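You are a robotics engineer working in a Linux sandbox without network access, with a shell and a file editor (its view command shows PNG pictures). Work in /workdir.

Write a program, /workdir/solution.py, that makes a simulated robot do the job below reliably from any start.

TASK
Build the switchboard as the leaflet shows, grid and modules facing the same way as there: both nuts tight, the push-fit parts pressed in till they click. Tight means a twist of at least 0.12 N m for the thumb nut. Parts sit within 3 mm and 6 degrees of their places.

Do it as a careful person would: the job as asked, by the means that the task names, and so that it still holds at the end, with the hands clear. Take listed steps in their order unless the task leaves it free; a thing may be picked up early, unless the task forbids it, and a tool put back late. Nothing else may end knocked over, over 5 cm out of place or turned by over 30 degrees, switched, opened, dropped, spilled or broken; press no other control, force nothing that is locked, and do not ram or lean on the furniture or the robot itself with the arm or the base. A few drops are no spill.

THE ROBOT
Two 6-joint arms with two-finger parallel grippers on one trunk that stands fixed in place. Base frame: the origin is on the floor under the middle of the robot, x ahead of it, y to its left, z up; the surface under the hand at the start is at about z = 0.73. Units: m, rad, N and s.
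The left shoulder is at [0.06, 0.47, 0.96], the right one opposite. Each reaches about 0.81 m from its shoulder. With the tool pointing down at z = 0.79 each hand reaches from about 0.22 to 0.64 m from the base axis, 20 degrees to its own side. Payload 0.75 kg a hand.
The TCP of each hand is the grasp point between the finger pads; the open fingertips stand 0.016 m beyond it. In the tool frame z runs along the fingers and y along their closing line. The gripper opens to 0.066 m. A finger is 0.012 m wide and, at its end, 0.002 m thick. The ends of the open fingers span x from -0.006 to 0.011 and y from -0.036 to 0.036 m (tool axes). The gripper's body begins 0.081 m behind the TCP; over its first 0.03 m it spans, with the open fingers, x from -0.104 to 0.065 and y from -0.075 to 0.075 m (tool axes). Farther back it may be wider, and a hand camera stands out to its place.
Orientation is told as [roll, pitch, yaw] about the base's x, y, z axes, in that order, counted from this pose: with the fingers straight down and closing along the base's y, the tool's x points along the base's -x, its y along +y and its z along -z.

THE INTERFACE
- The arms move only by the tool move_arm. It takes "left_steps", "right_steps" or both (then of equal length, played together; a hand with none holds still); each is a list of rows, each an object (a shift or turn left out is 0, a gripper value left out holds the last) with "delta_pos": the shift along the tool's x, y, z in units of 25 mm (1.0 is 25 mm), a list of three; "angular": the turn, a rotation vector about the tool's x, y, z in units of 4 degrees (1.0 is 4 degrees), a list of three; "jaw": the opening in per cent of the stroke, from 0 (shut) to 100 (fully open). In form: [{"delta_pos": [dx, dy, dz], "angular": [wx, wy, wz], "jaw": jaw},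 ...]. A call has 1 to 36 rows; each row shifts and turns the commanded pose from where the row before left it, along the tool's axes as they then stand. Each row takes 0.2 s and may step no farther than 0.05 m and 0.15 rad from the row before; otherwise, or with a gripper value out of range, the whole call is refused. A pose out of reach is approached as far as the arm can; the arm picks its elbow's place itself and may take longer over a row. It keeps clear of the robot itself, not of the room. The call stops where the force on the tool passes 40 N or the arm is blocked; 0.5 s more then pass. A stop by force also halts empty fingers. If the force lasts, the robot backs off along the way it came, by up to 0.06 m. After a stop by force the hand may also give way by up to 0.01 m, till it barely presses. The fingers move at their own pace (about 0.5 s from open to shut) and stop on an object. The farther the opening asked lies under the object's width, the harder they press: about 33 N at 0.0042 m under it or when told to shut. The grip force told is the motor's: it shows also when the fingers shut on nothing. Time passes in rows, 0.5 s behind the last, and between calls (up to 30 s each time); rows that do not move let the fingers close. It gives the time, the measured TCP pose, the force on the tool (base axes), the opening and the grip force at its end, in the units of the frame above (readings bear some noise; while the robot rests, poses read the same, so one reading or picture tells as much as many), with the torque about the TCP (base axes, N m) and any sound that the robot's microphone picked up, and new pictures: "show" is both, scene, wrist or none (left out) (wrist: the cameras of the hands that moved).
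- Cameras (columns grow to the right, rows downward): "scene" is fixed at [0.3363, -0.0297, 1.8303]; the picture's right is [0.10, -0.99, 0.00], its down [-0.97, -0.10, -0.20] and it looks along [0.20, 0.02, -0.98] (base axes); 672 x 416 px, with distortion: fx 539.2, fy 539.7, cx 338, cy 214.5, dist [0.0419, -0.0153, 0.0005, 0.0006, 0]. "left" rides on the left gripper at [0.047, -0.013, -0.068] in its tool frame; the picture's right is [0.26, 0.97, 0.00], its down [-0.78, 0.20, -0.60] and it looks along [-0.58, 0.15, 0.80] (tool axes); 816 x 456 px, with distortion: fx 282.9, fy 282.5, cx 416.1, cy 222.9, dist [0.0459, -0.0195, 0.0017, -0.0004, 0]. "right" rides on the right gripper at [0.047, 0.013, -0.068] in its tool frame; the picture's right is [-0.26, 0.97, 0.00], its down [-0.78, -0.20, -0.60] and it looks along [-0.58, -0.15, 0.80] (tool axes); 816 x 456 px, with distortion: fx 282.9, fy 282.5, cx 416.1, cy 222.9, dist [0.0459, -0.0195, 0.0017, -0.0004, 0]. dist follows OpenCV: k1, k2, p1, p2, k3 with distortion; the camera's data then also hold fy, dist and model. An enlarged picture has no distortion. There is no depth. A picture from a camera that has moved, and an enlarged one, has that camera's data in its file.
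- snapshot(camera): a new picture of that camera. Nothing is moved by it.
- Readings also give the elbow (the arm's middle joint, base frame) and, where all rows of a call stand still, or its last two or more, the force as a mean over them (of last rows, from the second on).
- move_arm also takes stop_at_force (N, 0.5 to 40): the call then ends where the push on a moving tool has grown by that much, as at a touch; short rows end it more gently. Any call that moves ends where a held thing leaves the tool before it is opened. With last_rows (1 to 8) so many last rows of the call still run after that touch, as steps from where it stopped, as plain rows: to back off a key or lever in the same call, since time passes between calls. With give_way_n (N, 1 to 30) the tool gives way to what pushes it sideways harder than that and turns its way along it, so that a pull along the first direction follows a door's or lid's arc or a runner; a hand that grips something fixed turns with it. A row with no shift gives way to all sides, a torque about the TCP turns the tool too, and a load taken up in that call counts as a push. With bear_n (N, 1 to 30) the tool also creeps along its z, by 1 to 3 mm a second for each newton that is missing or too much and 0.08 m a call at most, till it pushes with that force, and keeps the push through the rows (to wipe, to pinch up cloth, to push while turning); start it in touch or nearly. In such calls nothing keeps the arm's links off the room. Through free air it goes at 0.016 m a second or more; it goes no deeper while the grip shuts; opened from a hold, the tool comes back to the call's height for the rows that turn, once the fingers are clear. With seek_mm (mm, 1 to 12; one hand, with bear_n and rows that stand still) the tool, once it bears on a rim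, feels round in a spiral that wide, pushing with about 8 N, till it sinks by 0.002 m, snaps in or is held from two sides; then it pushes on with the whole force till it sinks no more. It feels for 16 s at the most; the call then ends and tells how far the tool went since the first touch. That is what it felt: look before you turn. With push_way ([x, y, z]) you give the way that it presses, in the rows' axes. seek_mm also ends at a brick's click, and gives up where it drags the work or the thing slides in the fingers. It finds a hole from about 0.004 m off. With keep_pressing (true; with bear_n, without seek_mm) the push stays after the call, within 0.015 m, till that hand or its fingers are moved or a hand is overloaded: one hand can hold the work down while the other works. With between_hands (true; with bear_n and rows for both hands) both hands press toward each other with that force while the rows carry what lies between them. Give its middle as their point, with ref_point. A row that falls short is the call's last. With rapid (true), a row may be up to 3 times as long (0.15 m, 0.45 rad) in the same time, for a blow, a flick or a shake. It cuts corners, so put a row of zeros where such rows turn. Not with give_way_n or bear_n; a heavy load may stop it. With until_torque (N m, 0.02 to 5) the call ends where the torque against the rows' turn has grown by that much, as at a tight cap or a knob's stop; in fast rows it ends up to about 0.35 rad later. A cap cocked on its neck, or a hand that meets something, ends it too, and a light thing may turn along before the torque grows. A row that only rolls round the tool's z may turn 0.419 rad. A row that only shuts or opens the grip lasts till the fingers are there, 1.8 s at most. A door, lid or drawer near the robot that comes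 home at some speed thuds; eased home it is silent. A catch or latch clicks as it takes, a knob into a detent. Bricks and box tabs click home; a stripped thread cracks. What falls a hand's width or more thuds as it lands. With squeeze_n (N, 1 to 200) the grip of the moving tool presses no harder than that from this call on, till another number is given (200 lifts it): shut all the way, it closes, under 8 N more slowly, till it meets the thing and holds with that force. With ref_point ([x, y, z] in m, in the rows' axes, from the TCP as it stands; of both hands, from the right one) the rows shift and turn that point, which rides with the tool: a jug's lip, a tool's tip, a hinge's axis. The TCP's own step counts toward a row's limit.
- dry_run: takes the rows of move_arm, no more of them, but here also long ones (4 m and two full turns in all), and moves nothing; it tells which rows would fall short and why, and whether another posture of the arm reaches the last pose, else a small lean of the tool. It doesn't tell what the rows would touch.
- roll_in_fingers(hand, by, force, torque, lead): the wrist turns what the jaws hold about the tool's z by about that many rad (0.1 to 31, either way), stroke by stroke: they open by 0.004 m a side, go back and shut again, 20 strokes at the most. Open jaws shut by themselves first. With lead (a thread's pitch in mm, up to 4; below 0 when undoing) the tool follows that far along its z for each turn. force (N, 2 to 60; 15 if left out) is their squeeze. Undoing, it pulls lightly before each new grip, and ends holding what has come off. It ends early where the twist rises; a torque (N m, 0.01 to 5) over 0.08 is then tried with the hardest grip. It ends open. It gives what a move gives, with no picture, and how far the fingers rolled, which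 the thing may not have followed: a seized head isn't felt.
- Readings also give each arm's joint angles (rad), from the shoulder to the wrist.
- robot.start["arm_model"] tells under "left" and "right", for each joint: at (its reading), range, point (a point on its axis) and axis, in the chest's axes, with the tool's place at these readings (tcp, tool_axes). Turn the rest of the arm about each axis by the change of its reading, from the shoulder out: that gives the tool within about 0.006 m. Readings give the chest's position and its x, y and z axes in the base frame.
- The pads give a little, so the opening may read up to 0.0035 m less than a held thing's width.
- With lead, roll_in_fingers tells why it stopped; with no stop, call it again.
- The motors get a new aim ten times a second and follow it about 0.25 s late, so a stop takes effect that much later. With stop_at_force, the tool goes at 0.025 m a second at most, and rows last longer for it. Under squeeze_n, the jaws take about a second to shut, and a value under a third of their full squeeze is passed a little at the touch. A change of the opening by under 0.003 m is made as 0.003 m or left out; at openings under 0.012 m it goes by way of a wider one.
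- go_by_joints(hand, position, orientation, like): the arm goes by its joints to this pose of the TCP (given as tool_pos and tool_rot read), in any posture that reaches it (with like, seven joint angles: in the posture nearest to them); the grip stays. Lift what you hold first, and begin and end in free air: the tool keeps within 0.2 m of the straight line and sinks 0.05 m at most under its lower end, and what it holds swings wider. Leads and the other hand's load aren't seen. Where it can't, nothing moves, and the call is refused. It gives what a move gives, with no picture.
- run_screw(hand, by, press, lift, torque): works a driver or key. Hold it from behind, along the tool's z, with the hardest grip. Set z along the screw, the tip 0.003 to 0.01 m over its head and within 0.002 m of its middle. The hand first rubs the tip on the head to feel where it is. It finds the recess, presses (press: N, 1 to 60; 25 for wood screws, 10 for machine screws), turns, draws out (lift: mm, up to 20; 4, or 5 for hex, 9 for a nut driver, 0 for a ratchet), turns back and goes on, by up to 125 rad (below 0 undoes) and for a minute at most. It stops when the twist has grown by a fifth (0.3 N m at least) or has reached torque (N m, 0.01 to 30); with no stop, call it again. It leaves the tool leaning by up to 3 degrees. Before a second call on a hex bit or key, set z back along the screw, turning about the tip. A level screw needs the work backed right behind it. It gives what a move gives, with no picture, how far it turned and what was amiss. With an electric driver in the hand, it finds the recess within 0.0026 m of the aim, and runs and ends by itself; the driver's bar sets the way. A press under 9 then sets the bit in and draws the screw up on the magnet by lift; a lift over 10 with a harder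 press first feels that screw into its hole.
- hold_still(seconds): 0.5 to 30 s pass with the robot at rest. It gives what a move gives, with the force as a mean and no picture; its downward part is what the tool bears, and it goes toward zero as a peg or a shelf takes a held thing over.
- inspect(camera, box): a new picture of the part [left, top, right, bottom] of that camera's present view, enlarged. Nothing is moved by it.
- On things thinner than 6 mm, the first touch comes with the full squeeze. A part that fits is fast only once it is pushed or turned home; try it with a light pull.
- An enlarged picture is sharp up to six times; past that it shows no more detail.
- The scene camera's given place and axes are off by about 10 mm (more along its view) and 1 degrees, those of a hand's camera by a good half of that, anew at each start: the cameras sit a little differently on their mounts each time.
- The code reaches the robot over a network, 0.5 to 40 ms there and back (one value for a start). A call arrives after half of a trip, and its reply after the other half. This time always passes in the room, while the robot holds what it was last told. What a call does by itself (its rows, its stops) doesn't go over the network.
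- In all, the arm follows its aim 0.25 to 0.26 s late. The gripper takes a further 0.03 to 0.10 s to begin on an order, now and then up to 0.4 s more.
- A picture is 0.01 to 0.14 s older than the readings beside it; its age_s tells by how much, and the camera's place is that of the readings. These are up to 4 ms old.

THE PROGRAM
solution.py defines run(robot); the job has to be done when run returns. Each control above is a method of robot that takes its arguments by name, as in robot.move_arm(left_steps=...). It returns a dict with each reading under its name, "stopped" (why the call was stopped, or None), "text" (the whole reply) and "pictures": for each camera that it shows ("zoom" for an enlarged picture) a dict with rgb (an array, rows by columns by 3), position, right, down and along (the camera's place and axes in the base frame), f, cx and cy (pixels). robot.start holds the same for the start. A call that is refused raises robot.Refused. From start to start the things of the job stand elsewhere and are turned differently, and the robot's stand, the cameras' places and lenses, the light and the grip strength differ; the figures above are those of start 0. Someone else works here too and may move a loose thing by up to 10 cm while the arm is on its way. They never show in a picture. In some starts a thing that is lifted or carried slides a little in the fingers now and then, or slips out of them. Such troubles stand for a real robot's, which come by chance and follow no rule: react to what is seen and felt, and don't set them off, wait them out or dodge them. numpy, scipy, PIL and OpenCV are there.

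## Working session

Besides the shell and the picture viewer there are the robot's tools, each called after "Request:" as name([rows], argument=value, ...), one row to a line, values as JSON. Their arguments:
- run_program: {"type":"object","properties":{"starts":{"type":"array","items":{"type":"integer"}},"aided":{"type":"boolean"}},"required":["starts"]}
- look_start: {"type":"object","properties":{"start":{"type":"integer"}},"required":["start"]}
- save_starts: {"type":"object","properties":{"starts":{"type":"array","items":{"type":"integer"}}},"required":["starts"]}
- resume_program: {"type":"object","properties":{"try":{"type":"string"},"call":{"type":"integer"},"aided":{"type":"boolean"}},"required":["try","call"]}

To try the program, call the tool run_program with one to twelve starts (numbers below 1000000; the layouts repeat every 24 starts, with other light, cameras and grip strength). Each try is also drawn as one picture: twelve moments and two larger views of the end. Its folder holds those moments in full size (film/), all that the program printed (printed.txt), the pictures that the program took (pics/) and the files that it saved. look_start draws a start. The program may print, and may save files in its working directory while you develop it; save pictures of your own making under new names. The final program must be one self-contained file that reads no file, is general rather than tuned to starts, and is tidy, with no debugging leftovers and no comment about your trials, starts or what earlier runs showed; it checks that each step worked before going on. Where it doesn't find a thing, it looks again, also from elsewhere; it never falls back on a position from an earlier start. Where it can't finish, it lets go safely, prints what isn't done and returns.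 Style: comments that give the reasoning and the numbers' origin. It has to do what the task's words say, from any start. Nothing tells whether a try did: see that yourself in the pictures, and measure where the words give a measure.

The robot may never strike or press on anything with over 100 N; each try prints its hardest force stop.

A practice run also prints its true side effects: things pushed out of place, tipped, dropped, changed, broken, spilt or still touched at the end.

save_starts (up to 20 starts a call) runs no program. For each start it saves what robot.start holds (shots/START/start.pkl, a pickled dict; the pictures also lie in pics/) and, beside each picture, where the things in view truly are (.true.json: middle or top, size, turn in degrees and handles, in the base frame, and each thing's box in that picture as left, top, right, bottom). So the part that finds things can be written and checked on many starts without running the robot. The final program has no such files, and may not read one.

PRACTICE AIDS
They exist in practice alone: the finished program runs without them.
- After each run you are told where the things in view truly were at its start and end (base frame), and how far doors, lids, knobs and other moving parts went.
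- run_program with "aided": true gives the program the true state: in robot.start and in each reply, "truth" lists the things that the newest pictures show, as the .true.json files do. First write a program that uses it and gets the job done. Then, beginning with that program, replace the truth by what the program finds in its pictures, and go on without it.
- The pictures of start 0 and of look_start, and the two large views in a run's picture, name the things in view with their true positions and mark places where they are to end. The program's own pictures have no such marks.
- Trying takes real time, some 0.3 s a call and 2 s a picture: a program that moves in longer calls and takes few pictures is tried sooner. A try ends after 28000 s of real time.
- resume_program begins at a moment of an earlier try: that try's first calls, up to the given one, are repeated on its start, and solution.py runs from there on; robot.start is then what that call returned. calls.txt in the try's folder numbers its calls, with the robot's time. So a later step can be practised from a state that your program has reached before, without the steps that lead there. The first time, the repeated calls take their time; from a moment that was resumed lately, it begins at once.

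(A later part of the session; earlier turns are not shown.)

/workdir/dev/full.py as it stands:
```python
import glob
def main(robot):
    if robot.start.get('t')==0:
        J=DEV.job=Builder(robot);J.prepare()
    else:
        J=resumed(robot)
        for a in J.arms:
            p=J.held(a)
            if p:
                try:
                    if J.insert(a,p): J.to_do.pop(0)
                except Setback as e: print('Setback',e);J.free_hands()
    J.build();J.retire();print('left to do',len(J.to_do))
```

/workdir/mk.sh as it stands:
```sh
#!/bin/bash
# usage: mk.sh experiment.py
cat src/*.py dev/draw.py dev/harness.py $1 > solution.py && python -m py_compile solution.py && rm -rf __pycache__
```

```bash
cd /workdir && sed -n 1700,2133p solution.py
```

```text
        self.verify(arm, part, self.look(arm))

    def verify(self, arm, part, seen):
        """If a part agrees poorly with the last picture, it or the case that it is in may have been nudged."""
        if part not in seen or part.score < 0.6:
            (part if part.parent is None else self.case).doubt(on_table(5, 3))
            # The dark sides of fallen parts show poorly in the hand's shadow.
            if part not in self.study(self.view, arm.camera, [arm.tool.body]) and not (part.fallen and part.score > 0.33):
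                part.missed, part.lost = True, part.fallen
                raise Setback(f"the {part.kind} is not where it was")

    def regard(self, arm, part):
        """A look that also measures how the part sits in the fingers; it may have slid between them, or out."""
        part.doubt(spread_of((0.7, 0.2, 0.7), (0.7, 1.5, 0.7)), arm.tool.T[:3, :3])
        if arm.gap > self.gripped - 3 * MM:
            seen = self.look(arm)
            if part in seen:
                return seen
            pads, others = arm.tool.T @ pose(TIP), self.bodies(part) + [arm.tool.body]
            starts = [pads @ pose((x * MM, 0, z * MM), ry(angle * DEG)) @ inv(pads) @ part.T
                      for x in (-4, 0, 4) for z in (-3, 1, 5) for angle in (-20, -10, 0, 10, 20)]
            score, T = max((settle(self.view, part.shape, T, [spread_of(1.5, 4), spread_of(0.7, 1.5)], others)
                            for T in starts), key=lambda fit: fit[0])
            if score > AGREES:
                part.put(arm.tool, T, spread_of(0.7, 1.5))
                seen = self.study(self.view, arm.camera, [arm.tool.body])
                if part in seen:
                    return seen
        raise Setback(f"the {part.kind} is not in the fingers as it should be")

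    def examine(self, part):
        """Looks closely at a fallen part, or for it where it fell; the scene camera cannot tell its height."""
        middle, views = apply(part.T, part.shape.middle), []
        back = pose((0.06, 0, -0.15) if part.lost or part.kind in LARGE else (0.02, 0, -0.09))
        for arm, yaw, lean in itertools.product(self.arms, range(0, 360, 30), range(-40, 41, 20)):
            T = tool_at(middle, yaw * DEG, lean * DEG) @ back
            # The more the two cameras' lines of sight cross, the better they give the height.
            crossing = norm(np.cross(unit(middle - self.scene.p), unit(middle - (T @ arm.mount)[:3, 3])))
            views.append((strain(arm, T) + abs(lean) / 20 - 5 * min(crossing, 0.5) + self.whim(part), arm, T))
        cost, arm, T = min(views, key=lambda view: view[0])
        if cost == np.inf:
            return
        self.travel(arm, T, STROKE)
        part.lost = True
        self.look(arm)
        others = self.bodies() + [arm.tool.body]
        relief = Relief(part.shape, middle, self.bodies())

        def refit(T):
            """At an edge of other parts it may lie on top or beside them, so the heights between are tried."""
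            rests = [T, *[relief.lodged(T, self.scene.p, play) for play in (2 * MM, -2 * MM)]]
            low, _, high = sorted((U[:3, 3] for U in rests), key=lambda p: p[2])
            return max((settle(self.view, part.shape, pose(p, T[:3, :3]), [on_table(3, 3), on_table(1, 1)], others)
                        for p in np.linspace(low, high, int(norm(high - low) / (2.5 * MM) + 1.5))), key=lambda fit: fit[0])

        fits = [refit(guess.T) for guess in part.guesses]
        both = [(first.merit + second.merit, second.T) for first, second
                in zip(part.guesses, judged(self.view, part.shape, fits, others)) if second.score > 0.3]
        if both:
            self.adopt(part, max(both, key=lambda guess: guess[0])[1], arm.camera)
            self.chart.tie(part, self.scene)
        else:
            self.search_fallen(part, self.view, arm.camera, [arm.tool.body])
        part.guesses = []
        self.study(self.view, arm.camera, [arm.tool.body])

    def pick(self, part, hold):
        _, arm, grasp = hold
        # Wide open, the fingers hide less of the part.
        self.travel(arm, short_of(part.T @ grasp.T, 45 * MM), max(grasp.opening, 40 * MM))
        self.expect(arm, part)
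        arm.follow(arm.line(short_of(part.T @ grasp.T, 16 * MM), 12 * MM), grasp.opening)
        self.expect(arm, part)
        if not arm.reach(part.T @ grasp.T, 1.3 * MM):
            raise Setback(f"the fingers did not get round the {part.kind}")
        arm.grip(0)
        # The pads give by up to 3.5 mm.
        if not -4.5 * MM < arm.gap - grasp.width < 2 * MM:
            arm.grip(grasp.opening)
            raise Setback(f"the fingers did not close on the {part.kind}")
        self.gripped = arm.gap
        # The closing fingers centre the part between them.
        aside = apply(inv(arm.tool.T) @ part.T @ grasp.T, TIP)[1]
        part.put(arm.tool, pose(-aside * arm.tool.T[:3, 1]) @ part.T, spread_of(1, 2))
        arm.follow(arm.line(raised(arm.goal, 20 * MM), 8 * MM))
        self.regard(arm, part)

    def let_go(self, arm, by=10 * MM):
        """Opens the fingers by so much and lifts them clear."""
        arm.grip(arm.gap + by, squeeze_n=200)
        arm.follow(arm.line(raised(arm.goal, 40 * MM), 12 * MM))

    def set_down(self, arm, part, T):
        self.travel(arm, raised(T, 15 * MM) @ inv(part.local))
        try:
            self.regard(arm, part)
        except Setback:
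            part.fallen = True
        arm.reach(raised(T, 0.5 * MM) @ inv(part.local), 2 * MM)
        part.put(None, part.T if part.fallen else flat(part.T), on_table(1.5, 3))
        part.shifts += 1
        # How a fallen part has come to lie, and which way it faces, is looked at afresh.
        part.lost, part.laid = part.fallen, T[:3, 2]
        self.let_go(arm)
        self.look(arm)

    def move_aside(self, parts):
        """Moves the easiest of these parts to a free place, or a neighbour that keeps the fingers from them."""
        neighbours = [other for other in self.loose() if min(norm(other.p - part.p) for part in parts) < 0.08]
        for group in parts, neighbours:
            options = [(holds, part) for part in group for holds in [self.any_holds(part)] if holds]
            if options:
                holds, part = min(options, key=lambda option: option[0][0].cost)
                hold, T = self.spot_for(part, holds)
                self.pick(part, hold)
                return self.set_down(hold.arm, part, T)
        # A fallen part may have been misjudged, so it is looked at anew; only if that does not help is it pushed.
        if self.setbacks > 1 and parts[0].kind not in LARGE:
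            self.shove(parts[0])
        parts[0].lost = parts[0].fallen
        raise Setback(f"the {parts[0].kind} cannot be gripped where it lies")

    def shove(self, part):
        """Pushes a part to where the fingers may get round it."""
        cost, arm, start, end = min(self.shoves(part), key=lambda shove: shove[0], default=[np.inf] * 4)
        if cost < np.inf:
            self.travel(arm, raised(start, 30 * MM), 0)
            self.look(arm)
            if arm.reach(start, 2 * MM):
                arm.follow(arm.line(end, 4 * MM))
                part.put(None, pose(0.9 * (end - start)[:3, 3]) @ part.T, np.zeros(6))
                part.mislay()

    def pull_in(self, part):
        arm, poses, _ = self.haul(part)
        self.travel(arm, raised(poses[0], 50 * MM), STROKE)
        self.expect(arm, part)
        arm, poses, end = self.haul(part, arm)
        pinch = part is self.case
        arm.follow(arm.line(raised(poses[0], 30 * MM), 6 * MM), 36 * MM)
        if not arm.reach(poses[0], 2 * MM):
            raise Setback(f"the fingers did not get behind the edge of the {part.kind}")
        if pinch:
            # The full squeeze of the slanted pads would tip the case up.
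            arm.grip(0, squeeze_n=15)
        arm.follow(poses)
        # The tool trails its command under the pull; it must not catch up as it lifts off.
        trail = (arm.tool.p - poses[-1][:3, 3]) * (1, 1, 0)
        arm.regain()
        part.put(None, pose(trail) @ end, on_table(10, 6))
        arm.follow(arm.line(pose(trail + (0 if pinch else 12 * MM, 0, 0)) @ poses[-1], 5 * MM))
        self.let_go(arm, 20 * MM * pinch)
        arm.follow(arm.line(raised(arm.goal, 50 * MM)), STROKE)
        self.expect(arm, part)


# --------------------------------------------------------------------------------------
# Building.
# --------------------------------------------------------------------------------------

# Heights over its seat (mm): where a part meets its socket, and how far the hand brings it down. A nut
# meets its thread at 5; under 4.5 the fingers that hold the cover would stand on the modules.
HEIGHTS = {"grid": (15, 0.5), "nut": (11, 6), "cover": (4, 6), "knob": (8, 0),
           **dict.fromkeys(BARS, (5.8, 0)), **dict.fromkeys(MODULES, (12, 0))}
WOUND = 2.8  # rad that the wrist can roll either way
TIGHT = 0.19  # N m, as a mean of three readings: the 0.12 that are asked, 0.04 of the wrist's own friction, and a margin


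class Builder(Hands):
    def base_of(self, part):
        """The part that this one is fitted into."""
        kind = "grid" if part.kind in MODULES | {"cover"} else "regulator" if part.kind == "knob" else "case"
        return next(other for other in self.parts if other.kind == kind)

    def home_of(self, part):
        base = self.base_of(part)
        return base.T @ inv(base.seat) @ self.seat_of(part)

    def height_of(self, part):
        return part.p[2] - self.home_of(part)[2, 3]

    def offset_of(self, part):
        """How far the part's corners are beside their places."""
        if part.kind in ROUND:
            return norm((part.p - self.home_of(part)[:3, 3])[:2])
        foot = part.shape.hull * (1, 1, 0)
        return np.abs(apply(inv(self.home_of(part)) @ part.T, foot) - foot)[:, :2].max()

    def covers(self, part):
        """Whether this is the cover, lying in its seat; the fingers cannot get round it there."""
        return part.kind == "cover" and self.offset_of(part) < 3 * MM and self.height_of(part) < 2.2 * MM

    def insert(self, arm, part):
        """Brings the held part into its socket and lets go; True if that is all that it needs."""
        base, (entry, depth) = self.base_of(part), np.array(HEIGHTS[part.kind]) * MM
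        facing = min(turns_of(part.kind, np.eye(4)), key=lambda F: strain(arm, self.home_of(part) @ F @ inv(part.local)))

        def over(height):
            return raised(self.home_of(part), height) @ facing @ inv(part.local)

        def misfit():
            self.verify(arm, base, self.regard(arm, part))
            return self.offset_of(part)

        def on_rim():
            misfit()
            return self.height_of(part) > entry - 2 * MM

        self.travel(arm, over(entry + 30 * MM))
        arm.clicked = False
        misfit()
        arm.follow(arm.line(over(entry + 9 * MM), 8 * MM))
        misfit()
        for attempt in range(4):
            for count in range(8):
                arm.land(over(depth if depth > entry else entry + 3.5 * MM))
                # The sockets leave 0.5 mm a side, and their rounded edges lead a little more.
                if misfit() < (0.45 + 0.08 * count) * MM:
                    break
            if depth > entry:
                break
            arm.land(over(entry - 4 * MM), run_up=False)
            if on_rim():
                arm.regain()
                arm.rub((2.5 + attempt / 2) * MM, part.p)
                arm.regain()
                if on_rim():
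                    continue
            arm.follow(arm.line(over(depth), 3 * MM))
            break
        else:
            raise Setback(f"the {part.kind} stays on the rim of its socket")
        if depth == 0:
            self.click(arm, part)
        arm.regain()
        part.seat, part.fallen = self.seat_of(part), False
        self.withdraw(arm, part, arm.clicked or part is self.grid)
        return arm.clicked or part is self.grid and self.height_of(part) < 1.5 * MM

    def withdraw(self, arm, part, home):
        """Leaves a part in the case, at home or above it; the touch may have shifted the case a little."""
        part.put(self.base_of(part), self.home_of(part), spread_of((0.6, 0.6, 0.2), (0.1, 0.1, 0.4)))
        if not home:
            part.put(part.parent, raised(part.T, (5 if part.kind == "nut" else 2) * MM), spread_of((0.6, 0.6, 2), 1))
        self.case.doubt(on_table(2, 1))
        self.let_go(arm, 6 * MM)
        arm.grip(50 * MM)
        self.expect(arm, part)

    def click(self, arm, part):
        """Presses harder and harder; push fits take up to 25 N, and the robot stops at 40."""
        for force in range(0, 41, 4):
            if arm.clicked or arm.force[2] > 33 or not arm.push(force, part.p):
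                break

    def press(self, part):
        """Presses a part home with both fingertips, near the edges of its top where it has no controls."""
        _, arm, grasp = self.fitting_holds(part)[0]
        facing = min(turns_of(part.kind, np.eye(4)), key=lambda F: strain(arm, part.T @ F @ grasp.T))
        points = apply(grasp.T, hand_points(0))
        top = facing @ raised(grasp.T, part.shape.solids[0].corners[:, 2].max() - points[:, 2].min())

        def touch():
            arm.reach(raised(part.T @ top, 3 * MM), 1 * MM)
            arm.land(part.T @ top, run_up=False)

        self.travel(arm, raised(part.T @ top, 15 * MM), grasp.width - 7 * MM)
        self.expect(arm, part)
        arm.clicked = False
        touch()
        arm.rub(5 * MM, part.p)
        # The rubbing leaves the tips off the middle, where their push would cock the part.
        arm.regain()
        touch()
        self.click(arm, part)
        arm.regain()
        arm.follow(arm.line(raised(arm.goal, 5 * MM)))
        self.withdraw(arm, part, arm.clicked)
        # Silent under the full push, it is either held up by a rim or was home already.
        if not arm.clicked and self.height_of(part) > 0.8 * MM:
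            raise Setback(f"the {part.kind} did not click")

    def tighten(self, nut):
        """Runs a nut down in strokes of nearly a turn, about seven of them, and then tightens it."""
        arm = min(self.arms, key=lambda a: norm(nut.p - a.stand.p))

        def astride(wrist, inward=0.0):
            T = pose(self.home_of(nut)[:3, 3] + UP * (3.5 * MM + TIP[2]), DOWN)
            return T @ pose(R=rz(wrist - arm.sign * arm.angles_for(T)[5])) @ pose((-inward, 0, 0))

        def straddle(T):
            if arm.miss(T) > 1.3 * MM and not arm.reach(T, 0.8 * MM):
                raise Setback("the fingers did not get round the nut")
            arm.regain()

        def release():
            arm.grip(30 * MM, squeeze_n=200)
            self.case.doubt(on_table(1.5, 1))
            nut.doubt(spread_of((0, 0, 0.6), 0))
            self.expect(arm, nut)

        self.travel(arm, raised(astride(-WOUND), 20 * MM), 30 * MM)
        self.expect(arm, nut)
        snug = tight = False
        for _ in range(14):
            if snug or self.height_of(nut) < 0.15 * MM:
                # The wrist's axis runs near the pads' edge; under the full twist the nut needs their middle.
                straddle(astride(min(arm.sign * arm.aim[5], WOUND - 0.8), 2.5 * MM))
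                tight = self.twist(arm)
                release()
                if tight:
                    break
            straddle(astride(arm.sign * arm.aim[5]))
            arm.roll(-WOUND - arm.sign * arm.aim[5])
            straddle(astride(-WOUND))
            # A light grip lets the pads slip before the fast stroke could strip the thread.
            arm.grip(0, squeeze_n=16)
            snug = not arm.roll(2 * WOUND, 0.4 if self.height_of(nut) > 1.3 * MM else 0.2, until_torque=0.06)
            release()
        self.let_go(arm, 0)
        if not tight or self.height_of(nut) > 1.5 * MM:
            raise Setback("the nut did not come tight on the grid")

    def twist(self, arm):
        """Turns a nut in small steps with the full grip; a seated one resists by about 1 N m a radian."""
        arm.grip(0, squeeze_n=200)
        torques = []
        # The pads slip over the knurl's corners and bite again on its flats; under 13 mm they are sliding off.
        while len(torques) < 15 and sum(torques[-3:]) < 3 * TIGHT and arm.gap > 13 * MM:
            arm.roll(0.05)
            torques.append(arm.torque[2])
        return sum(torques[-3:]) >= 3 * TIGHT

    def advance(self):
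        """Does the leaflet's next step, or one thing that has to come before it."""
        for part in self.loose():
            if part.fallen:
                return self.move_aside([part])
        kind, seat = self.to_do[0]
        for part in self.known():
            if part.kind == kind and part.fallen and self.covers(part):
                part.seat, part.fallen = seat, False
                part.put(self.grid, part.T, spread_of(0.6, 0.5))
        part = next((part for part in self.known() if part.seat is seat), None)
        done = False
        if part is None:
            parts = [part for part in self.known() if part.kind == kind and part.parent is None]
            if not parts or self.case.lost or self.case.missed:
                raise Setback(f"the {'case' if parts else kind} is not to be seen")
            for large in self.case, parts[0]:
                if large.kind in LARGE and self.is_far(large):
                    others = self.in_the_way(large)
                    return self.move_aside(others) if others else self.pull_in(large)
            options = [(hold, part) for part in parts for hold in self.holds(part, self.fitting_holds(part))[:1]]
            hold, part = min(options, key=lambda option: option[0].cost, default=(None, None))
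            if not hold or hold.cost > 5:
                return self.move_aside(parts)
            self.pick(part, hold)
            done = self.insert(hold.arm, part)
        if not done:
            part.tries += 1
            # A part that will not go home is taken out and put in anew; nuts and cover stay while they are in place.
            if part.tries > 2 and (part.missed or not (kind == "nut" or self.covers(part))):
                return part.mislay()
            (self.tighten if kind == "nut" else self.press)(part)
        self.to_do.pop(0)

    def free_hands(self):
        """After a setback, which may have shifted the case: lifts the hands clear, and sets down what they still hold."""
        self.case.doubt(on_table(2, 1))
        for arm in self.arms:
            part = self.held(arm)
            if part and arm.gap > self.gripped - 4 * MM:
                arm.follow(arm.line(raised(arm.goal, 30 * MM), 8 * MM))
                hold = Hold(0, arm, Grasp(inv(part.local), arm.gap, arm.gap + 12 * MM, 0))
                self.set_down(arm, part, self.spot_for(part, [hold])[1])
            elif arm not in self.parked:
                if part:
                    part.mislay()
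                self.let_go(arm, 6 * MM)

    def prepare(self):
        self.survey()
        for arm in self.arms:
            self.calibrate(arm)

    def take_stock(self):
        """Surveys the table, and looks more closely and from elsewhere for what has fallen or is lost."""
        self.survey()
        for part in self.parts:
            if part.guesses or part.lost and part.fallen and not part.sought:
                self.examine(part)
        if any(part.lost and (not part.sought or part.kind in ("case", self.to_do[0][0])) for part in self.parts):
            self.scout()
        for part in self.parts:
            part.sought = part.lost

    def build(self):
        """Works through the leaflet; a step is given up after ten setbacks or thirty moves."""
        moves, setback = 0, False
        while self.to_do and self.setbacks < 10 and moves < 30:
            steps = len(self.to_do)
            try:
                if setback:
                    self.free_hands()
                self.take_stock()
                self.advance()
                setback = False
            except Setback as error:
                print(f"Setback: {error}.")
                setback = True
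            moves, self.setbacks = (moves + 1, self.setbacks + setback) if len(self.to_do) == steps else (0, 0)

    def retire(self):
        """Leaves the hands empty and clear of the work."""
        try:
            if self.to_do:
                self.free_hands()
            for arm in self.arms:
                self.park(arm)
        except (Setback, self.robot.Refused) as error:
            print(f"The hands could not be cleared: {error}.")


def run(robot):
    builder = Builder(robot)
    try:
        builder.prepare()
        builder.build()
    except (Setback, robot.Refused) as error:
        print(f"Stopped: {error}.")
    finally:
        builder.retire()
    print("Not done: " + ", ".join(kind for kind, _ in builder.to_do) if builder.to_do else "The switchboard is built.")
```

```bash
cd /workdir && cmp <(cat src/*.py) solution.py && cmp solution.py runs/049_start95/solution.py && echo same && ls runs | tail -3; grep -n "open(\|truth\|pickle\|imwrite" solution.py
```

```text
same
049_start93
049_start94
049_start95
```

Request:
run_program(starts=[96,97,98,99,100,101,102,103,104,105,106,107])

```text
start 96: the program ran to its end; ended at 1395 s after 1385 calls; force stops 0; side effects: none; picture: runs/050_start96/film.png
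truly, at the start (base frame, m): switchboard case middle [0.618, -0.027, 0.755], turned -86.0 degrees; module grid middle [0.72, 0.209, 0.737], turned -91.0 degrees; red terminal bar middle [0.621, 0.185, 0.738], turned -91.0 degrees; black terminal bar middle [0.507, -0.08, 0.738], turned -78.0 degrees; thumb nut middle [0.452, -0.103, 0.735], turned -54.0 degrees; thumb nut middle [0.414, -0.075, 0.735], turned -117.0 degrees; pilot module middle [0.586, -0.262, 0.746], turned -91.0 degrees; switch module middle [0.495, 0.268, 0.747], turned -85.0 degrees; switch module middle [0.601, 0.3, 0.747], turned -117.0 degrees; fan regulator middle [0.57, -0.196, 0.749], turned -95.0 degrees; fuse module middle [0.575, -0.311, 0.746], turned -105.0 degrees; switch module middle [0.575, 0.25, 0.747], turned -89.0 degrees; outlet module middle [0.412, 0.257, 0.745], turned -94.0 degrees; outlet module middle [0.497, 0.189, 0.745], turned -114.0 degrees; switch module middle [0.496, 0.121, 0.747], turned -99.0 degrees; regulator knob middle [0.357, -0.144, 0.737], turned -107.0 degrees
truly, at the end (base frame, m): switchboard case middle [0.359, -0.012, 0.755], turned -89.0 degrees; module grid middle [0.359, -0.011, 0.773], turned -89.0 degrees; thumb nut middle [0.361, -0.098, 0.775], turned -15.0 degrees; pilot module middle [0.393, 0.052, 0.774], turned -88.0 degrees; switch module middle [0.393, 0.026, 0.775], turned -89.0 degrees; switch module middle [0.394, 0.0, 0.775], turned -89.0 degrees; fan regulator middle [0.394, -0.037, 0.777], turned -89.0 degrees; fuse module middle [0.395, -0.073, 0.775], turned -89.0 degrees; switch module middle [0.323, 0.05, 0.775], turned -89.0 degrees; outlet module middle [0.324, 0.012, 0.773], turned -89.0 degrees; outlet module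 middle [0.324, -0.037, 0.773], turned -89.0 degrees; switch module middle [0.325, -0.075, 0.775], turned -90.0 degrees; regulator knob middle [0.394, -0.037, 0.795], turned -45.0 degrees; cover plate middle [0.359, -0.012, 0.777], turned -89.0 degrees
Setback: the outlet is not where it was.
Setback: the outlet is not where it was.
The switchboard is built.

start 97: the program ran to its end; ended at 1419 s after 1377 calls; force stops 0; side effects: none; picture: runs/050_start97/film.png
truly, at the start (base frame, m): switchboard case middle [0.62, -0.018, 0.755], turned -80.0 degrees; module grid middle [0.709, 0.223, 0.737], turned -87.0 degrees; red terminal bar middle [0.455, 0.025, 0.738], turned -93.0 degrees; black terminal bar middle [0.48, -0.054, 0.738], turned -89.0 degrees; thumb nut middle [0.402, -0.033, 0.735], turned -102.0 degrees; thumb nut middle [0.571, -0.285, 0.735], turned -65.0 degrees; pilot module middle [0.442, -0.166, 0.746], turned -102.0 degrees; switch module middle [0.473, 0.18, 0.747], turned -92.0 degrees; switch module middle [0.522, 0.299, 0.747], turned -61.0 degrees; fan regulator middle [0.553, -0.189, 0.749], turned -92.0 degrees; fuse module middle [0.507, -0.307, 0.746], turned -97.0 degrees; switch module middle [0.576, 0.216, 0.747], turned -112.0 degrees; outlet module middle [0.399, 0.182, 0.745], turned -125.0 degrees; outlet module middle [0.444, 0.106, 0.745], turned -83.0 degrees; switch module middle [0.557, 0.13, 0.747], turned -93.0 degrees; regulator knob middle [0.481, -0.254, 0.737], turned -81.0 degrees
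truly, at the end (base frame, m): switchboard case middle [0.361, -0.009, 0.755], turned -90.0 degrees; module grid middle [0.361, -0.008, 0.773], turned -90.0 degrees; thumb nut middle [0.361, -0.095, 0.775], turned -121.0 degrees; pilot module middle [0.396, 0.055, 0.774], turned -89.0 degrees; switch module middle [0.326, 0.054, 0.775], turned -89.0 degrees; switch module middle [0.396, 0.029, 0.775], turned -90.0 degrees; fan regulator middle [0.396, -0.033, 0.777], turned -89.0 degrees; fuse module middle [0.397, -0.07, 0.775], turned -89.0 degrees; switch module middle [0.396, 0.003, 0.775], turned -90.0 degrees; outlet module middle [0.326, -0.033, 0.773], turned -90.0 degrees; outlet module middle [0.326, 0.016, 0.773], turned -90.0 degrees; switch module middle [0.327, -0.071, 0.775], turned -91.0 degrees; regulator knob middle [0.396, -0.033, 0.795], turned -20.0 degrees; cover plate middle [0.361, -0.009, 0.777], turned -89.0 degrees
Setback: the nut is not where it was.
The switchboard is built.

start 98: the program ran to its end; ended at 1372 s after 1367 calls; force stops 0; side effects: none; picture: runs/050_start98/film.png
truly, at the start (base frame, m): switchboard case middle [0.652, -0.022, 0.755], turned -79.0 degrees; module grid middle [0.702, 0.277, 0.737], turned -90.0 degrees; red terminal bar middle [0.505, 0.12, 0.738], turned -89.0 degrees; black terminal bar middle [0.524, -0.116, 0.738], turned -94.0 degrees; thumb nut middle [0.407, -0.042, 0.735], turned -87.0 degrees; thumb nut middle [0.373, -0.073, 0.735], turned -108.0 degrees; pilot module middle [0.59, -0.268, 0.746], turned -81.0 degrees; switch module middle [0.47, 0.214, 0.747], turned -128.0 degrees; switch module middle [0.566, 0.27, 0.747], turned -78.0 degrees;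 fan regulator middle [0.539, -0.195, 0.749], turned -78.0 degrees; fuse module middle [0.503, -0.33, 0.746], turned -97.0 degrees; switch module middle [0.591, 0.212, 0.747], turned -89.0 degrees; outlet module middle [0.4, 0.187, 0.745], turned -61.0 degrees; outlet module middle [0.434, 0.096, 0.745], turned -71.0 degrees; switch module middle [0.592, 0.134, 0.747], turned -119.0 degrees; regulator knob middle [0.45, -0.189, 0.737], turned -116.0 degrees
truly, at the end (base frame, m): switchboard case middle [0.349, -0.019, 0.755], turned -85.0 degrees; module grid middle [0.349, -0.018, 0.773], turned -85.0 degrees; thumb nut middle [0.357, -0.105, 0.775], turned -94.0 degrees; pilot module middle [0.378, 0.047, 0.774], turned -85.0 degrees; switch module middle [0.383, -0.004, 0.775], turned -85.0 degrees; switch module middle [0.38, 0.022, 0.775], turned -86.0 degrees; fan regulator middle [0.386, -0.041, 0.777], turned -85.0 degrees; fuse module middle [0.389, -0.077, 0.775], turned -85.0 degrees; switch module middle [0.308, 0.041, 0.775], turned -85.0 degrees; outlet module middle [0.316, -0.045, 0.773], turned -85.0 degrees; outlet module middle [0.312, 0.003, 0.773], turned -85.0 degrees; switch module middle [0.319, -0.083, 0.775], turned -85.0 degrees; regulator knob middle [0.386, -0.041, 0.795], turned -82.0 degrees; cover plate middle [0.349, -0.019, 0.777], turned -85.0 degrees
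The switchboard is built.

start 99: the program ran to its end; ended at 1351 s after 1263 calls; force stops 0; side effects: none; picture: runs/050_start99/film.png
truly, at the start (base frame, m): switchboard case middle [0.602, 0.011, 0.755], turned -94.0 degrees; module grid middle [0.702, 0.242, 0.737], turned -93.0 degrees; red terminal bar middle [0.442, 0.054, 0.738], turned -82.0 degrees; black terminal bar middle [0.48, -0.051, 0.738], turned -65.0 degrees; thumb nut middle [0.442, -0.157, 0.735], turned -62.0 degrees; thumb nut middle [0.585, -0.287, 0.735], turned -114.0 degrees; pilot module middle [0.566, -0.234, 0.746], turned -96.0 degrees; switch module middle [0.566, 0.329, 0.747], turned -80.0 degrees; switch module middle [0.485, 0.216, 0.747], turned -67.0 degrees; fan regulator middle [0.575, -0.175, 0.749], turned -78.0 degrees; fuse module middle [0.522, -0.331, 0.746], turned -92.0 degrees; switch module middle [0.569, 0.258, 0.747], turned -109.0 degrees; outlet module middle [0.458, 0.294, 0.745], turned -83.0 degrees; outlet module middle [0.377, 0.131, 0.745], turned -125.0 degrees; switch module middle [0.556, 0.163, 0.747], turned -77.0 degrees; regulator knob middle [0.402, -0.179, 0.737], turned -97.0 degrees
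truly, at the end (base frame, m): switchboard case middle [0.351, 0.001, 0.755], turned -90.0 degrees; module grid middle [0.351, 0.001, 0.773], turned -90.0 degrees; thumb nut middle [0.35, -0.085, 0.775], turned -92.0 degrees; pilot module middle [0.386, 0.064, 0.774], turned -90.0 degrees; switch module middle [0.386, 0.012, 0.775], turned -90.0 degrees; switch module middle [0.386, 0.038, 0.775], turned -90.0 degrees; fan regulator middle [0.386, -0.025, 0.777], turned -90.0 degrees; fuse module middle [0.386, -0.061, 0.775], turned -90.0 degrees; switch module middle [0.316, 0.064, 0.775], turned -90.0 degrees; outlet module middle [0.316, -0.023, 0.773], turned -91.0 degrees; outlet module middle [0.316, 0.026, 0.773], turned -90.0 degrees; switch module middle [0.316, -0.061, 0.775], turned -90.0 degrees; regulator knob middle [0.386, -0.025, 0.795], turned -37.0 degrees; cover plate middle [0.351, 0.001, 0.777], turned -90.0 degrees
The switchboard is built.

start 100: the program ran to its end; ended at 1383 s after 1360 calls; force stops 0; side effects: none; picture: runs/050_start100/film.png
truly, at the start (base frame, m): switchboard case middle [0.625, -0.007, 0.755], turned -97.0 degrees; module grid middle [0.703, 0.224, 0.737], turned -92.0 degrees; red terminal bar middle [0.471, 0.031, 0.738], turned -67.0 degrees; black terminal bar middle [0.489, -0.053, 0.738], turned -108.0 degrees; thumb nut middle [0.412, -0.045, 0.735], turned -93.0 degrees; thumb nut middle [0.46, -0.162, 0.735], turned -67.0 degrees; pilot module middle [0.588, -0.263, 0.746], turned -98.0 degrees; switch module middle [0.568, 0.352, 0.747], turned -105.0 degrees; switch module middle [0.499, 0.223, 0.747], turned -64.0 degrees; fan regulator middle [0.554, -0.182,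 0.749], turned -81.0 degrees; fuse module middle [0.544, -0.316, 0.746], turned -111.0 degrees; switch module middle [0.567, 0.2, 0.747], turned -116.0 degrees; outlet module middle [0.479, 0.298, 0.745], turned -121.0 degrees; outlet module middle [0.493, 0.138, 0.745], turned -78.0 degrees; switch module middle [0.559, 0.133, 0.747], turned -98.0 degrees; regulator knob middle [0.389, -0.241, 0.737], turned -82.0 degrees
truly, at the end (base frame, m): switchboard case middle [0.341, 0.003, 0.755], turned -90.0 degrees; module grid middle [0.341, 0.004, 0.773], turned -91.0 degrees; thumb nut middle [0.34, -0.083, 0.775], turned -56.0 degrees; pilot module middle [0.377, 0.066, 0.774], turned -90.0 degrees; switch module middle [0.305, -0.058, 0.775], turned -91.0 degrees; switch module middle [0.377, 0.04, 0.775], turned -91.0 degrees; fan regulator middle [0.376, -0.023, 0.777], turned -91.0 degrees; fuse module middle [0.375, -0.059, 0.775], turned -91.0 degrees; switch module middle [0.307, 0.067, 0.775], turned -91.0 degrees; outlet module middle [0.306, -0.02, 0.773], turned -91.0 degrees; outlet module middle [0.306, 0.029, 0.773], turned -91.0 degrees; switch module middle [0.376, 0.014, 0.775], turned -91.0 degrees; regulator knob middle [0.376, -0.023, 0.795], turned -22.0 degrees; cover plate middle [0.341, 0.003, 0.777], turned -91.0 degrees
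Setback: the grid slipped out of the fingers.
The switchboard is built.

start 101: the program ran to its end; ended at 1276 s after 1235 calls; force stops 0; side effects: none; picture: runs/050_start101/film.png
truly, at the start (base frame, m): switchboard case middle [0.636, -0.023, 0.755], turned -78.0 degrees; module grid middle [0.696, 0.213, 0.737], turned -94.0 degrees; red terminal bar middle [0.478, 0.041, 0.738], turned -129.0 degrees; black terminal bar middle [0.467, -0.039, 0.738], turned -65.0 degrees; thumb nut middle [0.434, -0.122, 0.735], turned -120.0 degrees; thumb nut middle [0.429, -0.159, 0.735], turned -66.0 degrees; pilot module middle [0.549, -0.255, 0.746], turned -95.0 degrees; switch module middle [0.615, 0.354, 0.747], turned -100.0 degrees; switch module middle [0.55, 0.257, 0.747], turned -67.0 degrees; fan regulator middle [0.544, -0.202, 0.749], turned -84.0 degrees; fuse module middle [0.546, -0.3, 0.746], turned -89.0 degrees; switch module middle [0.486, 0.111, 0.747], turned -79.0 degrees; outlet module middle [0.474, 0.301, 0.745], turned -56.0 degrees; outlet module middle [0.398, 0.19, 0.745], turned -102.0 degrees; switch module middle [0.551, 0.163, 0.747], turned -67.0 degrees; regulator knob middle [0.493, -0.284, 0.737], turned -107.0 degrees
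truly, at the end (base frame, m): switchboard case middle [0.352, -0.013, 0.755], turned -87.0 degrees; module grid middle [0.353, -0.012, 0.773], turned -87.0 degrees; thumb nut middle [0.356, -0.099, 0.775], turned -70.0 degrees; pilot module middle [0.385, 0.052, 0.774], turned -87.0 degrees; switch module middle [0.321, -0.076, 0.775], turned -88.0 degrees; switch module middle [0.387, 0.001, 0.775], turned -87.0 degrees; fan regulator middle [0.389, -0.036, 0.777], turned -87.0 degrees; fuse module middle [0.391, -0.073, 0.775], turned -87.0 degrees; switch module middle [0.386, 0.027, 0.775], turned -87.0 degrees; outlet module middle [0.317, 0.011, 0.773], turned -87.0 degrees; outlet module middle [0.319, -0.038, 0.773], turned -88.0 degrees; switch module middle [0.315, 0.049, 0.775], turned -87.0 degrees; regulator knob middle [0.389, -0.036, 0.795], turned -75.0 degrees; cover plate middle [0.352, -0.013, 0.777], turned -87.0 degrees
The switchboard is built.

start 102: the program ran to its end; ended at 1326 s after 1308 calls; force stops 0; side effects: none; picture: runs/050_start102/film.png
truly, at the start (base frame, m): switchboard case middle [0.628, -0.015, 0.755], turned -85.0 degrees; module grid middle [0.72, 0.224, 0.737], turned -88.0 degrees; red terminal bar middle [0.486, 0.022, 0.738], turned -118.0 degrees; black terminal bar middle [0.45, -0.08, 0.738], turned -96.0 degrees; thumb nut middle [0.411, -0.014, 0.735], turned -85.0 degrees; thumb nut middle [0.396, -0.139, 0.735], turned -93.0 degrees; pilot module middle [0.549, -0.287, 0.746], turned -72.0 degrees; switch module middle [0.482, 0.209, 0.747], turned -89.0 degrees; switch module middle [0.569, 0.264, 0.747], turned -64.0 degrees; fan regulator middle [0.581, -0.196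, 0.749], turned -89.0 degrees; fuse module middle [0.566, -0.338, 0.746], turned -109.0 degrees; switch module middle [0.578, 0.205, 0.747], turned -87.0 degrees; outlet module middle [0.399, 0.266, 0.745], turned -116.0 degrees; outlet module middle [0.455, 0.142, 0.745], turned -101.0 degrees; switch module middle [0.539, 0.158, 0.747], turned -84.0 degrees; regulator knob middle [0.446, -0.214, 0.737], turned -85.0 degrees
truly, at the end (base frame, m): switchboard case middle [0.347, 0.0, 0.755], turned -88.0 degrees; module grid middle [0.348, 0.001, 0.773], turned -88.0 degrees; pilot module middle [0.381, 0.064, 0.774], turned -88.0 degrees; switch module middle [0.381, 0.038, 0.775], turned -88.0 degrees; switch module middle [0.382, 0.013, 0.775], turned -89.0 degrees; fan regulator middle [0.383, -0.024, 0.777], turned -88.0 degrees; fuse module middle [0.384, -0.061, 0.775], turned -88.0 degrees; switch module middle [0.314, -0.063, 0.775], turned -89.0 degrees; outlet module middle [0.313, -0.025, 0.773], turned -88.0 degrees; outlet module middle [0.312, 0.024, 0.773], turned -88.0 degrees; switch module middle [0.311, 0.062, 0.775], turned -88.0 degrees; regulator knob middle [0.383, -0.024, 0.796], turned -52.0 degrees; cover plate middle [0.347, 0.0, 0.777], turned -88.0 degrees
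The switchboard is built.

start 103: the program ran to its end; ended at 1276 s after 1263 calls; force stops 0; side effects: none; picture: runs/050_start103/film.png
truly, at the start (base frame, m): switchboard case middle [0.615, -0.006, 0.755], turned -101.0 degrees; module grid middle [0.699, 0.273, 0.737], turned -86.0 degrees; red terminal bar middle [0.476, 0.122, 0.738], turned -92.0 degrees; black terminal bar middle [0.454, -0.048, 0.738], turned -110.0 degrees; thumb nut middle [0.437, -0.108, 0.735], turned -101.0 degrees; thumb nut middle [0.455, -0.19, 0.735], turned -123.0 degrees; pilot module middle [0.566, -0.236, 0.746], turned -88.0 degrees; switch module middle [0.462, 0.314, 0.747], turned -130.0 degrees; switch module middle [0.469, 0.248, 0.747], turned -89.0 degrees; fan regulator middle [0.569, -0.179, 0.749], turned -101.0 degrees; fuse module middle [0.528, -0.33, 0.746], turned -77.0 degrees; switch module middle [0.547, 0.197, 0.747], turned -89.0 degrees; outlet module middle [0.41, 0.186, 0.745], turned -89.0 degrees; outlet module middle [0.389, 0.124, 0.745], turned -91.0 degrees; switch module middle [0.526, 0.153, 0.747], turned -96.0 degrees; regulator knob middle [0.402, -0.171, 0.737], turned -108.0 degrees
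truly, at the end (base frame, m): switchboard case middle [0.354, -0.001, 0.755], turned -91.0 degrees; module grid middle [0.353, -0.001, 0.773], turned -91.0 degrees; thumb nut middle [0.352, -0.087, 0.775], turned -86.0 degrees; pilot module middle [0.39, 0.06, 0.774], turned -90.0 degrees; switch module middle [0.317, -0.063, 0.775], turned -92.0 degrees; switch module middle [0.388, 0.009, 0.775], turned -92.0 degrees; fan regulator middle [0.387, -0.028, 0.777], turned -91.0 degrees; fuse module middle [0.387, -0.065, 0.775], turned -92.0 degrees; switch module middle [0.32, 0.062, 0.775], turned -91.0 degrees; outlet module middle [0.317, -0.025, 0.773], turned -91.0 degrees; outlet module middle [0.319, 0.024, 0.773], turned -91.0 degrees; switch module middle [0.389, 0.034, 0.775], turned -91.0 degrees; regulator knob middle [0.387, -0.028, 0.795], turned -79.0 degrees; cover plate middle [0.354, -0.001, 0.777], turned -91.0 degrees
Setback: the switch slipped out of the fingers.
The switchboard is built.

start 104: the program ran to its end; ended at 1498 s after 1473 calls; force stops 0; side effects: none; picture: runs/050_start104/film.png
truly, at the start (base frame, m): switchboard case middle [0.635, -0.024, 0.755], turned -88.0 degrees; module grid middle [0.711, 0.201, 0.737], turned -93.0 degrees; red terminal bar middle [0.497, 0.119, 0.738], turned -78.0 degrees; black terminal bar middle [0.469, 0.04, 0.738], turned -94.0 degrees; thumb nut middle [0.508, -0.02, 0.735], turned -51.0 degrees; thumb nut middle [0.408, -0.165, 0.735], turned -59.0 degrees; pilot module middle [0.554, -0.248, 0.746], turned -76.0 degrees; switch module middle [0.67, 0.356, 0.747], turned -112.0 degrees; switch module middle [0.47, 0.249, 0.747], turned -94.0 degrees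; fan regulator middle [0.554, -0.187, 0.749], turned -74.0 degrees; fuse module middle [0.519, -0.334, 0.746], turned -87.0 degrees; switch module middle [0.561, 0.204, 0.747], turned -75.0 degrees; outlet module middle [0.494, 0.313, 0.745], turned -75.0 degrees; outlet module middle [0.366, 0.116, 0.745], turned -80.0 degrees; switch module middle [0.564, 0.132, 0.747], turned -76.0 degrees; regulator knob middle [0.396, -0.229, 0.737], turned -98.0 degrees
truly, at the end (base frame, m): switchboard case middle [0.35, -0.003, 0.755], turned -90.0 degrees; module grid middle [0.351, -0.002, 0.773], turned -90.0 degrees; thumb nut middle [0.35, -0.089, 0.775], turned 129.0 degrees; pilot module middle [0.385, 0.061, 0.774], turned -89.0 degrees; switch module middle [0.316, -0.065, 0.775], turned -90.0 degrees; switch module middle [0.386, 0.009, 0.775], turned -90.0 degrees; fan regulator middle [0.386, -0.028, 0.777], turned -89.0 degrees; fuse module middle [0.386, -0.064, 0.775], turned -90.0 degrees; switch module middle [0.315, 0.06, 0.775], turned -90.0 degrees; outlet module middle [0.316, -0.027, 0.773], turned -90.0 degrees; outlet module middle [0.316, 0.022, 0.773], turned -90.0 degrees; switch module middle [0.386, 0.035, 0.775], turned -90.0 degrees; regulator knob middle [0.386, -0.028, 0.795], turned -66.0 degrees; cover plate middle [0.35, -0.003, 0.777], turned -90.0 degrees
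Setback: the outlet is not in the fingers as it should be.
Setback: the outlet slipped out of the fingers.
Setback: the regulator slipped out of the fingers.
The switchboard is built.

start 105: the program ran to its end; ended at 1383 s after 1327 calls; force stops 0; side effects: none; picture: runs/050_start105/film.png
truly, at the start (base frame, m): switchboard case middle [0.633, -0.012, 0.755], turned -69.0 degrees; module grid middle [0.696, 0.27, 0.737], turned -100.0 degrees; red terminal bar middle [0.452, -0.08, 0.738], turned -82.0 degrees; black terminal bar middle [0.494, -0.057, 0.738], turned -85.0 degrees; thumb nut middle [0.414, -0.104, 0.735], turned -84.0 degrees; thumb nut middle [0.456, -0.191, 0.735], turned -95.0 degrees; pilot module middle [0.564, -0.235, 0.746], turned -80.0 degrees; switch module middle [0.543, 0.337, 0.747], turned -79.0 degrees; switch module middle [0.49, 0.201, 0.747], turned -114.0 degrees; fan regulator middle [0.553, -0.182, 0.749], turned -88.0 degrees; fuse module middle [0.562, -0.362, 0.746], turned -117.0 degrees; switch module middle [0.559, 0.198, 0.747], turned -95.0 degrees; outlet module middle [0.385, 0.213, 0.745], turned -119.0 degrees; outlet module middle [0.445, 0.131, 0.745], turned -79.0 degrees; switch module middle [0.457, 0.063, 0.747], turned -61.0 degrees; regulator knob middle [0.391, -0.142, 0.737], turned -96.0 degrees
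truly, at the end (base frame, m): switchboard case middle [0.348, -0.016, 0.755], turned -87.0 degrees; module grid middle [0.347, -0.016, 0.773], turned -87.0 degrees; thumb nut middle [0.352, -0.102, 0.775], turned -54.0 degrees; pilot module middle [0.38, 0.048, 0.774], turned -87.0 degrees; switch module middle [0.382, -0.003, 0.775], turned -88.0 degrees; switch module middle [0.315, -0.08, 0.775], turned -87.0 degrees; fan regulator middle [0.383, -0.04, 0.777], turned -87.0 degrees; fuse module middle [0.385, -0.077, 0.775], turned -87.0 degrees; switch module middle [0.31, 0.045, 0.775], turned -87.0 degrees; outlet module middle [0.313, -0.042, 0.773], turned -88.0 degrees; outlet module middle [0.311, 0.007, 0.773], turned -88.0 degrees; switch module middle [0.381, 0.023, 0.775], turned -87.0 degrees; regulator knob middle [0.383, -0.04, 0.795], turned -64.0 degrees; cover plate middle [0.348, -0.016, 0.777], turned -87.0 degrees
The switchboard is built.

start 106: the program ran to its end; ended at 1349 s after 1317 calls; force stops 0; side effects: none; picture: runs/050_start106/film.png
truly, at the start (base frame, m): switchboard case middle [0.615, -0.013, 0.755], turned -95.0 degrees; module grid middle [0.694, 0.259, 0.737], turned -98.0 degrees; red terminal bar middle [0.459, -0.003, 0.738], turned -97.0 degrees; black terminal bar middle [0.498, -0.048, 0.738], turned -85.0 degrees; thumb nut middle [0.505, -0.151, 0.735], turned -80.0 degrees; thumb nut middle [0.538, -0.218, 0.735], turned -97.0 degrees; pilot module middle [0.58, -0.296, 0.746], turned -57.0 degrees; switch module middle [0.559, 0.315, 0.747], turned -107.0 degrees; switch module middle [0.504, 0.19, 0.747], turned -118.0 degrees; fan regulator middle [0.435, -0.095,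 0.749], turned -57.0 degrees; fuse module middle [0.449, -0.304, 0.746], turned -99.0 degrees; switch module middle [0.486, 0.126, 0.747], turned -81.0 degrees; outlet module middle [0.483, 0.274, 0.745], turned -95.0 degrees; outlet module middle [0.41, 0.173, 0.745], turned -92.0 degrees; switch module middle [0.572, 0.149, 0.747], turned -91.0 degrees; regulator knob middle [0.487, -0.205, 0.737], turned -82.0 degrees
truly, at the end (base frame, m): switchboard case middle [0.349, -0.005, 0.755], turned -91.0 degrees; module grid middle [0.348, -0.004, 0.773], turned -91.0 degrees; thumb nut middle [0.347, -0.091, 0.775], turned -69.0 degrees; pilot module middle [0.385, 0.057, 0.774], turned -91.0 degrees; switch module middle [0.384, 0.032, 0.775], turned -92.0 degrees; switch module middle [0.312, -0.066, 0.775], turned -91.0 degrees; fan regulator middle [0.383, -0.031, 0.777], turned -91.0 degrees; fuse module middle [0.382, -0.068, 0.775], turned -91.0 degrees; switch module middle [0.384, 0.006, 0.775], turned -92.0 degrees; outlet module middle [0.314, 0.021, 0.773], turned -91.0 degrees; outlet module middle [0.313, -0.028, 0.773], turned -92.0 degrees; switch module middle [0.315, 0.059, 0.775], turned -91.0 degrees; regulator knob middle [0.383, -0.031, 0.795], turned -25.0 degrees; cover plate middle [0.349, -0.005, 0.777], turned -91.0 degrees
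Setback: the switch is not where it was.
Setback: the switch is not where it was.
The switchboard is built.

start 107: the program ran to its end; ended at 1321 s after 1270 calls; force stops 0; side effects: none; picture: runs/050_start107/film.png
truly, at the start (base frame, m): switchboard case middle [0.625, -0.028, 0.755], turned -97.0 degrees; module grid middle [0.704, 0.24, 0.737], turned -92.0 degrees; red terminal bar middle [0.474, 0.021, 0.738], turned -125.0 degrees; black terminal bar middle [0.469, -0.079, 0.738], turned -105.0 degrees; thumb nut middle [0.472, -0.148, 0.735], turned -74.0 degrees; thumb nut middle [0.393, -0.062, 0.735], turned -100.0 degrees; pilot module middle [0.591, -0.289, 0.746], turned -98.0 degrees; switch module middle [0.581, 0.312, 0.747], turned -88.0 degrees; switch module middle [0.484, 0.254, 0.747], turned -104.0 degrees; fan regulator middle [0.555, -0.186, 0.749], turned -63.0 degrees; fuse module middle [0.439, -0.296, 0.746], turned -93.0 degrees; switch module middle [0.571, 0.211, 0.747], turned -88.0 degrees; outlet module middle [0.503, 0.33, 0.745], turned -83.0 degrees; outlet module middle [0.465, 0.19, 0.745], turned -125.0 degrees; switch module middle [0.567, 0.128, 0.747], turned -129.0 degrees; regulator knob middle [0.433, -0.237, 0.737], turned -112.0 degrees
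truly, at the end (base frame, m): switchboard case middle [0.35, -0.001, 0.755], turned -88.0 degrees; module grid middle [0.35, 0.0, 0.773], turned -88.0 degrees; pilot module middle [0.383, 0.063, 0.774], turned -88.0 degrees; switch module middle [0.313, 0.062, 0.775], turned -88.0 degrees; switch module middle [0.385, 0.012, 0.775], turned -89.0 degrees; fan regulator middle [0.386, -0.025, 0.777], turned -88.0 degrees; fuse module middle [0.387, -0.061, 0.775], turned -88.0 degrees; switch module middle [0.317, -0.063, 0.775], turned -89.0 degrees; outlet module middle [0.314, 0.024, 0.773], turned -88.0 degrees; outlet module middle [0.316, -0.025, 0.773], turned -89.0 degrees; switch module middle [0.384, 0.038, 0.775], turned -88.0 degrees; regulator knob middle [0.386, -0.025, 0.795], turned -51.0 degrees; cover plate middle [0.35, -0.001, 0.777], turned -88.0 degrees
The switchboard is built.
```

```bash
cd /workdir && tail -45 runs/050_start102/calls.txt | cut -c1-220; echo; tail -30 runs/050_start101/calls.txt | cut -c1-200; cat rs.sh
```

```text
1264 1282.1 s move_arm
1265 1282.8 s move_arm
1266 1283.7 s move_arm
1267 1284.5 s move_arm
1268 1285.3 s go_by_joints
1269 1286.0 s move_arm
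1270 1286.7 s move_arm
1271 1288.2 s move_arm
1272 1289.2 s move_arm
1273 1289.2 s snapshot
1274 1293.9 s move_arm
1275 1293.9 s snapshot
1276 1293.9 s inspect
1277 1294.2 s inspect
1278 1298.2 s move_arm
1279 1298.2 s snapshot
1280 1299.7 s move_arm
1281 1299.7 s snapshot
1282 1300.5 s go_by_joints
1283 1301.5 s hold_still
1284 1302.4 s move_arm
1285 1303.8 s move_arm
1286 1303.8 s snapshot
1287 1307.3 s move_arm
1288 1307.3 s snapshot
1289 1308.9 s move_arm
1290 1308.9 s snapshot
1291 1309.9 s go_by_joints
1292 1310.7 s go_by_joints
1293 1311.7 s hold_still
1294 1311.7 s snapshot
1295 1312.7 s go_by_joints
1296 1313.5 s go_by_joints
1297 1314.5 s hold_still
1298 1314.5 s snapshot
1299 1315.5 s go_by_joints
1300 1316.5 s hold_still
1301 1316.5 s snapshot
1302 1317.7 s move_arm
1303 1318.4 s go_by_joints
1304 1319.3 s move_arm
1305 1320.8 s move_arm
1306 1321.8 s move_arm
1307 1321.8 s snapshot
1308 1326.0 s move_arm

1206 1250.4 s snapshot
1207 1251.4 s go_by_joints
1208 1252.1 s go_by_joints
1209 1253.1 s hold_still
1210 1253.1 s snapshot
1211 1254.2 s go_by_joints
1212 1254.9 s go_by_joints
1213 1255.9 s hold_still
1214 1255.9 s snapshot
1215 1257.0 s go_by_joints
1216 1257.7 s go_by_joints
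1217 1258.7 s hold_still
1218 1258.7 s snapshot
1219 1259.7 s go_by_joints
1220 1260.4 s go_by_joints
1221 1261.4 s hold_still
1222 1261.4 s snapshot
1223 1262.4 s go_by_joints
1224 1263.4 s hold_still
1225 1263.4 s snapshot
1226 1264.8 s move_arm
1227 1265.5 s move_arm
1228 1266.2 s move_arm
1229 1267.0 s move_arm
1230 1267.8 s go_by_joints
1231 1269.0 s move_arm
1232 1270.6 s move_arm
1233 1271.5 s move_arm
1234 1271.5 s snapshot
1235 1275.5 s move_arm
#!/bin/bash
# usage: [X=exp.py] rs.sh RUN_START:CALL[:steps] ...  -> prepares resumed builds
rm -f w/resume.txt
for a in "$@"; do IFS=: read r c n <<< "$a"; f=/workdir/runs/${r/_/_start}/cp_$c.pkl; ls $f; echo $f ${n:-99} >> w/resume.txt; done
./mk.sh ${X:-dev/full.py}
```

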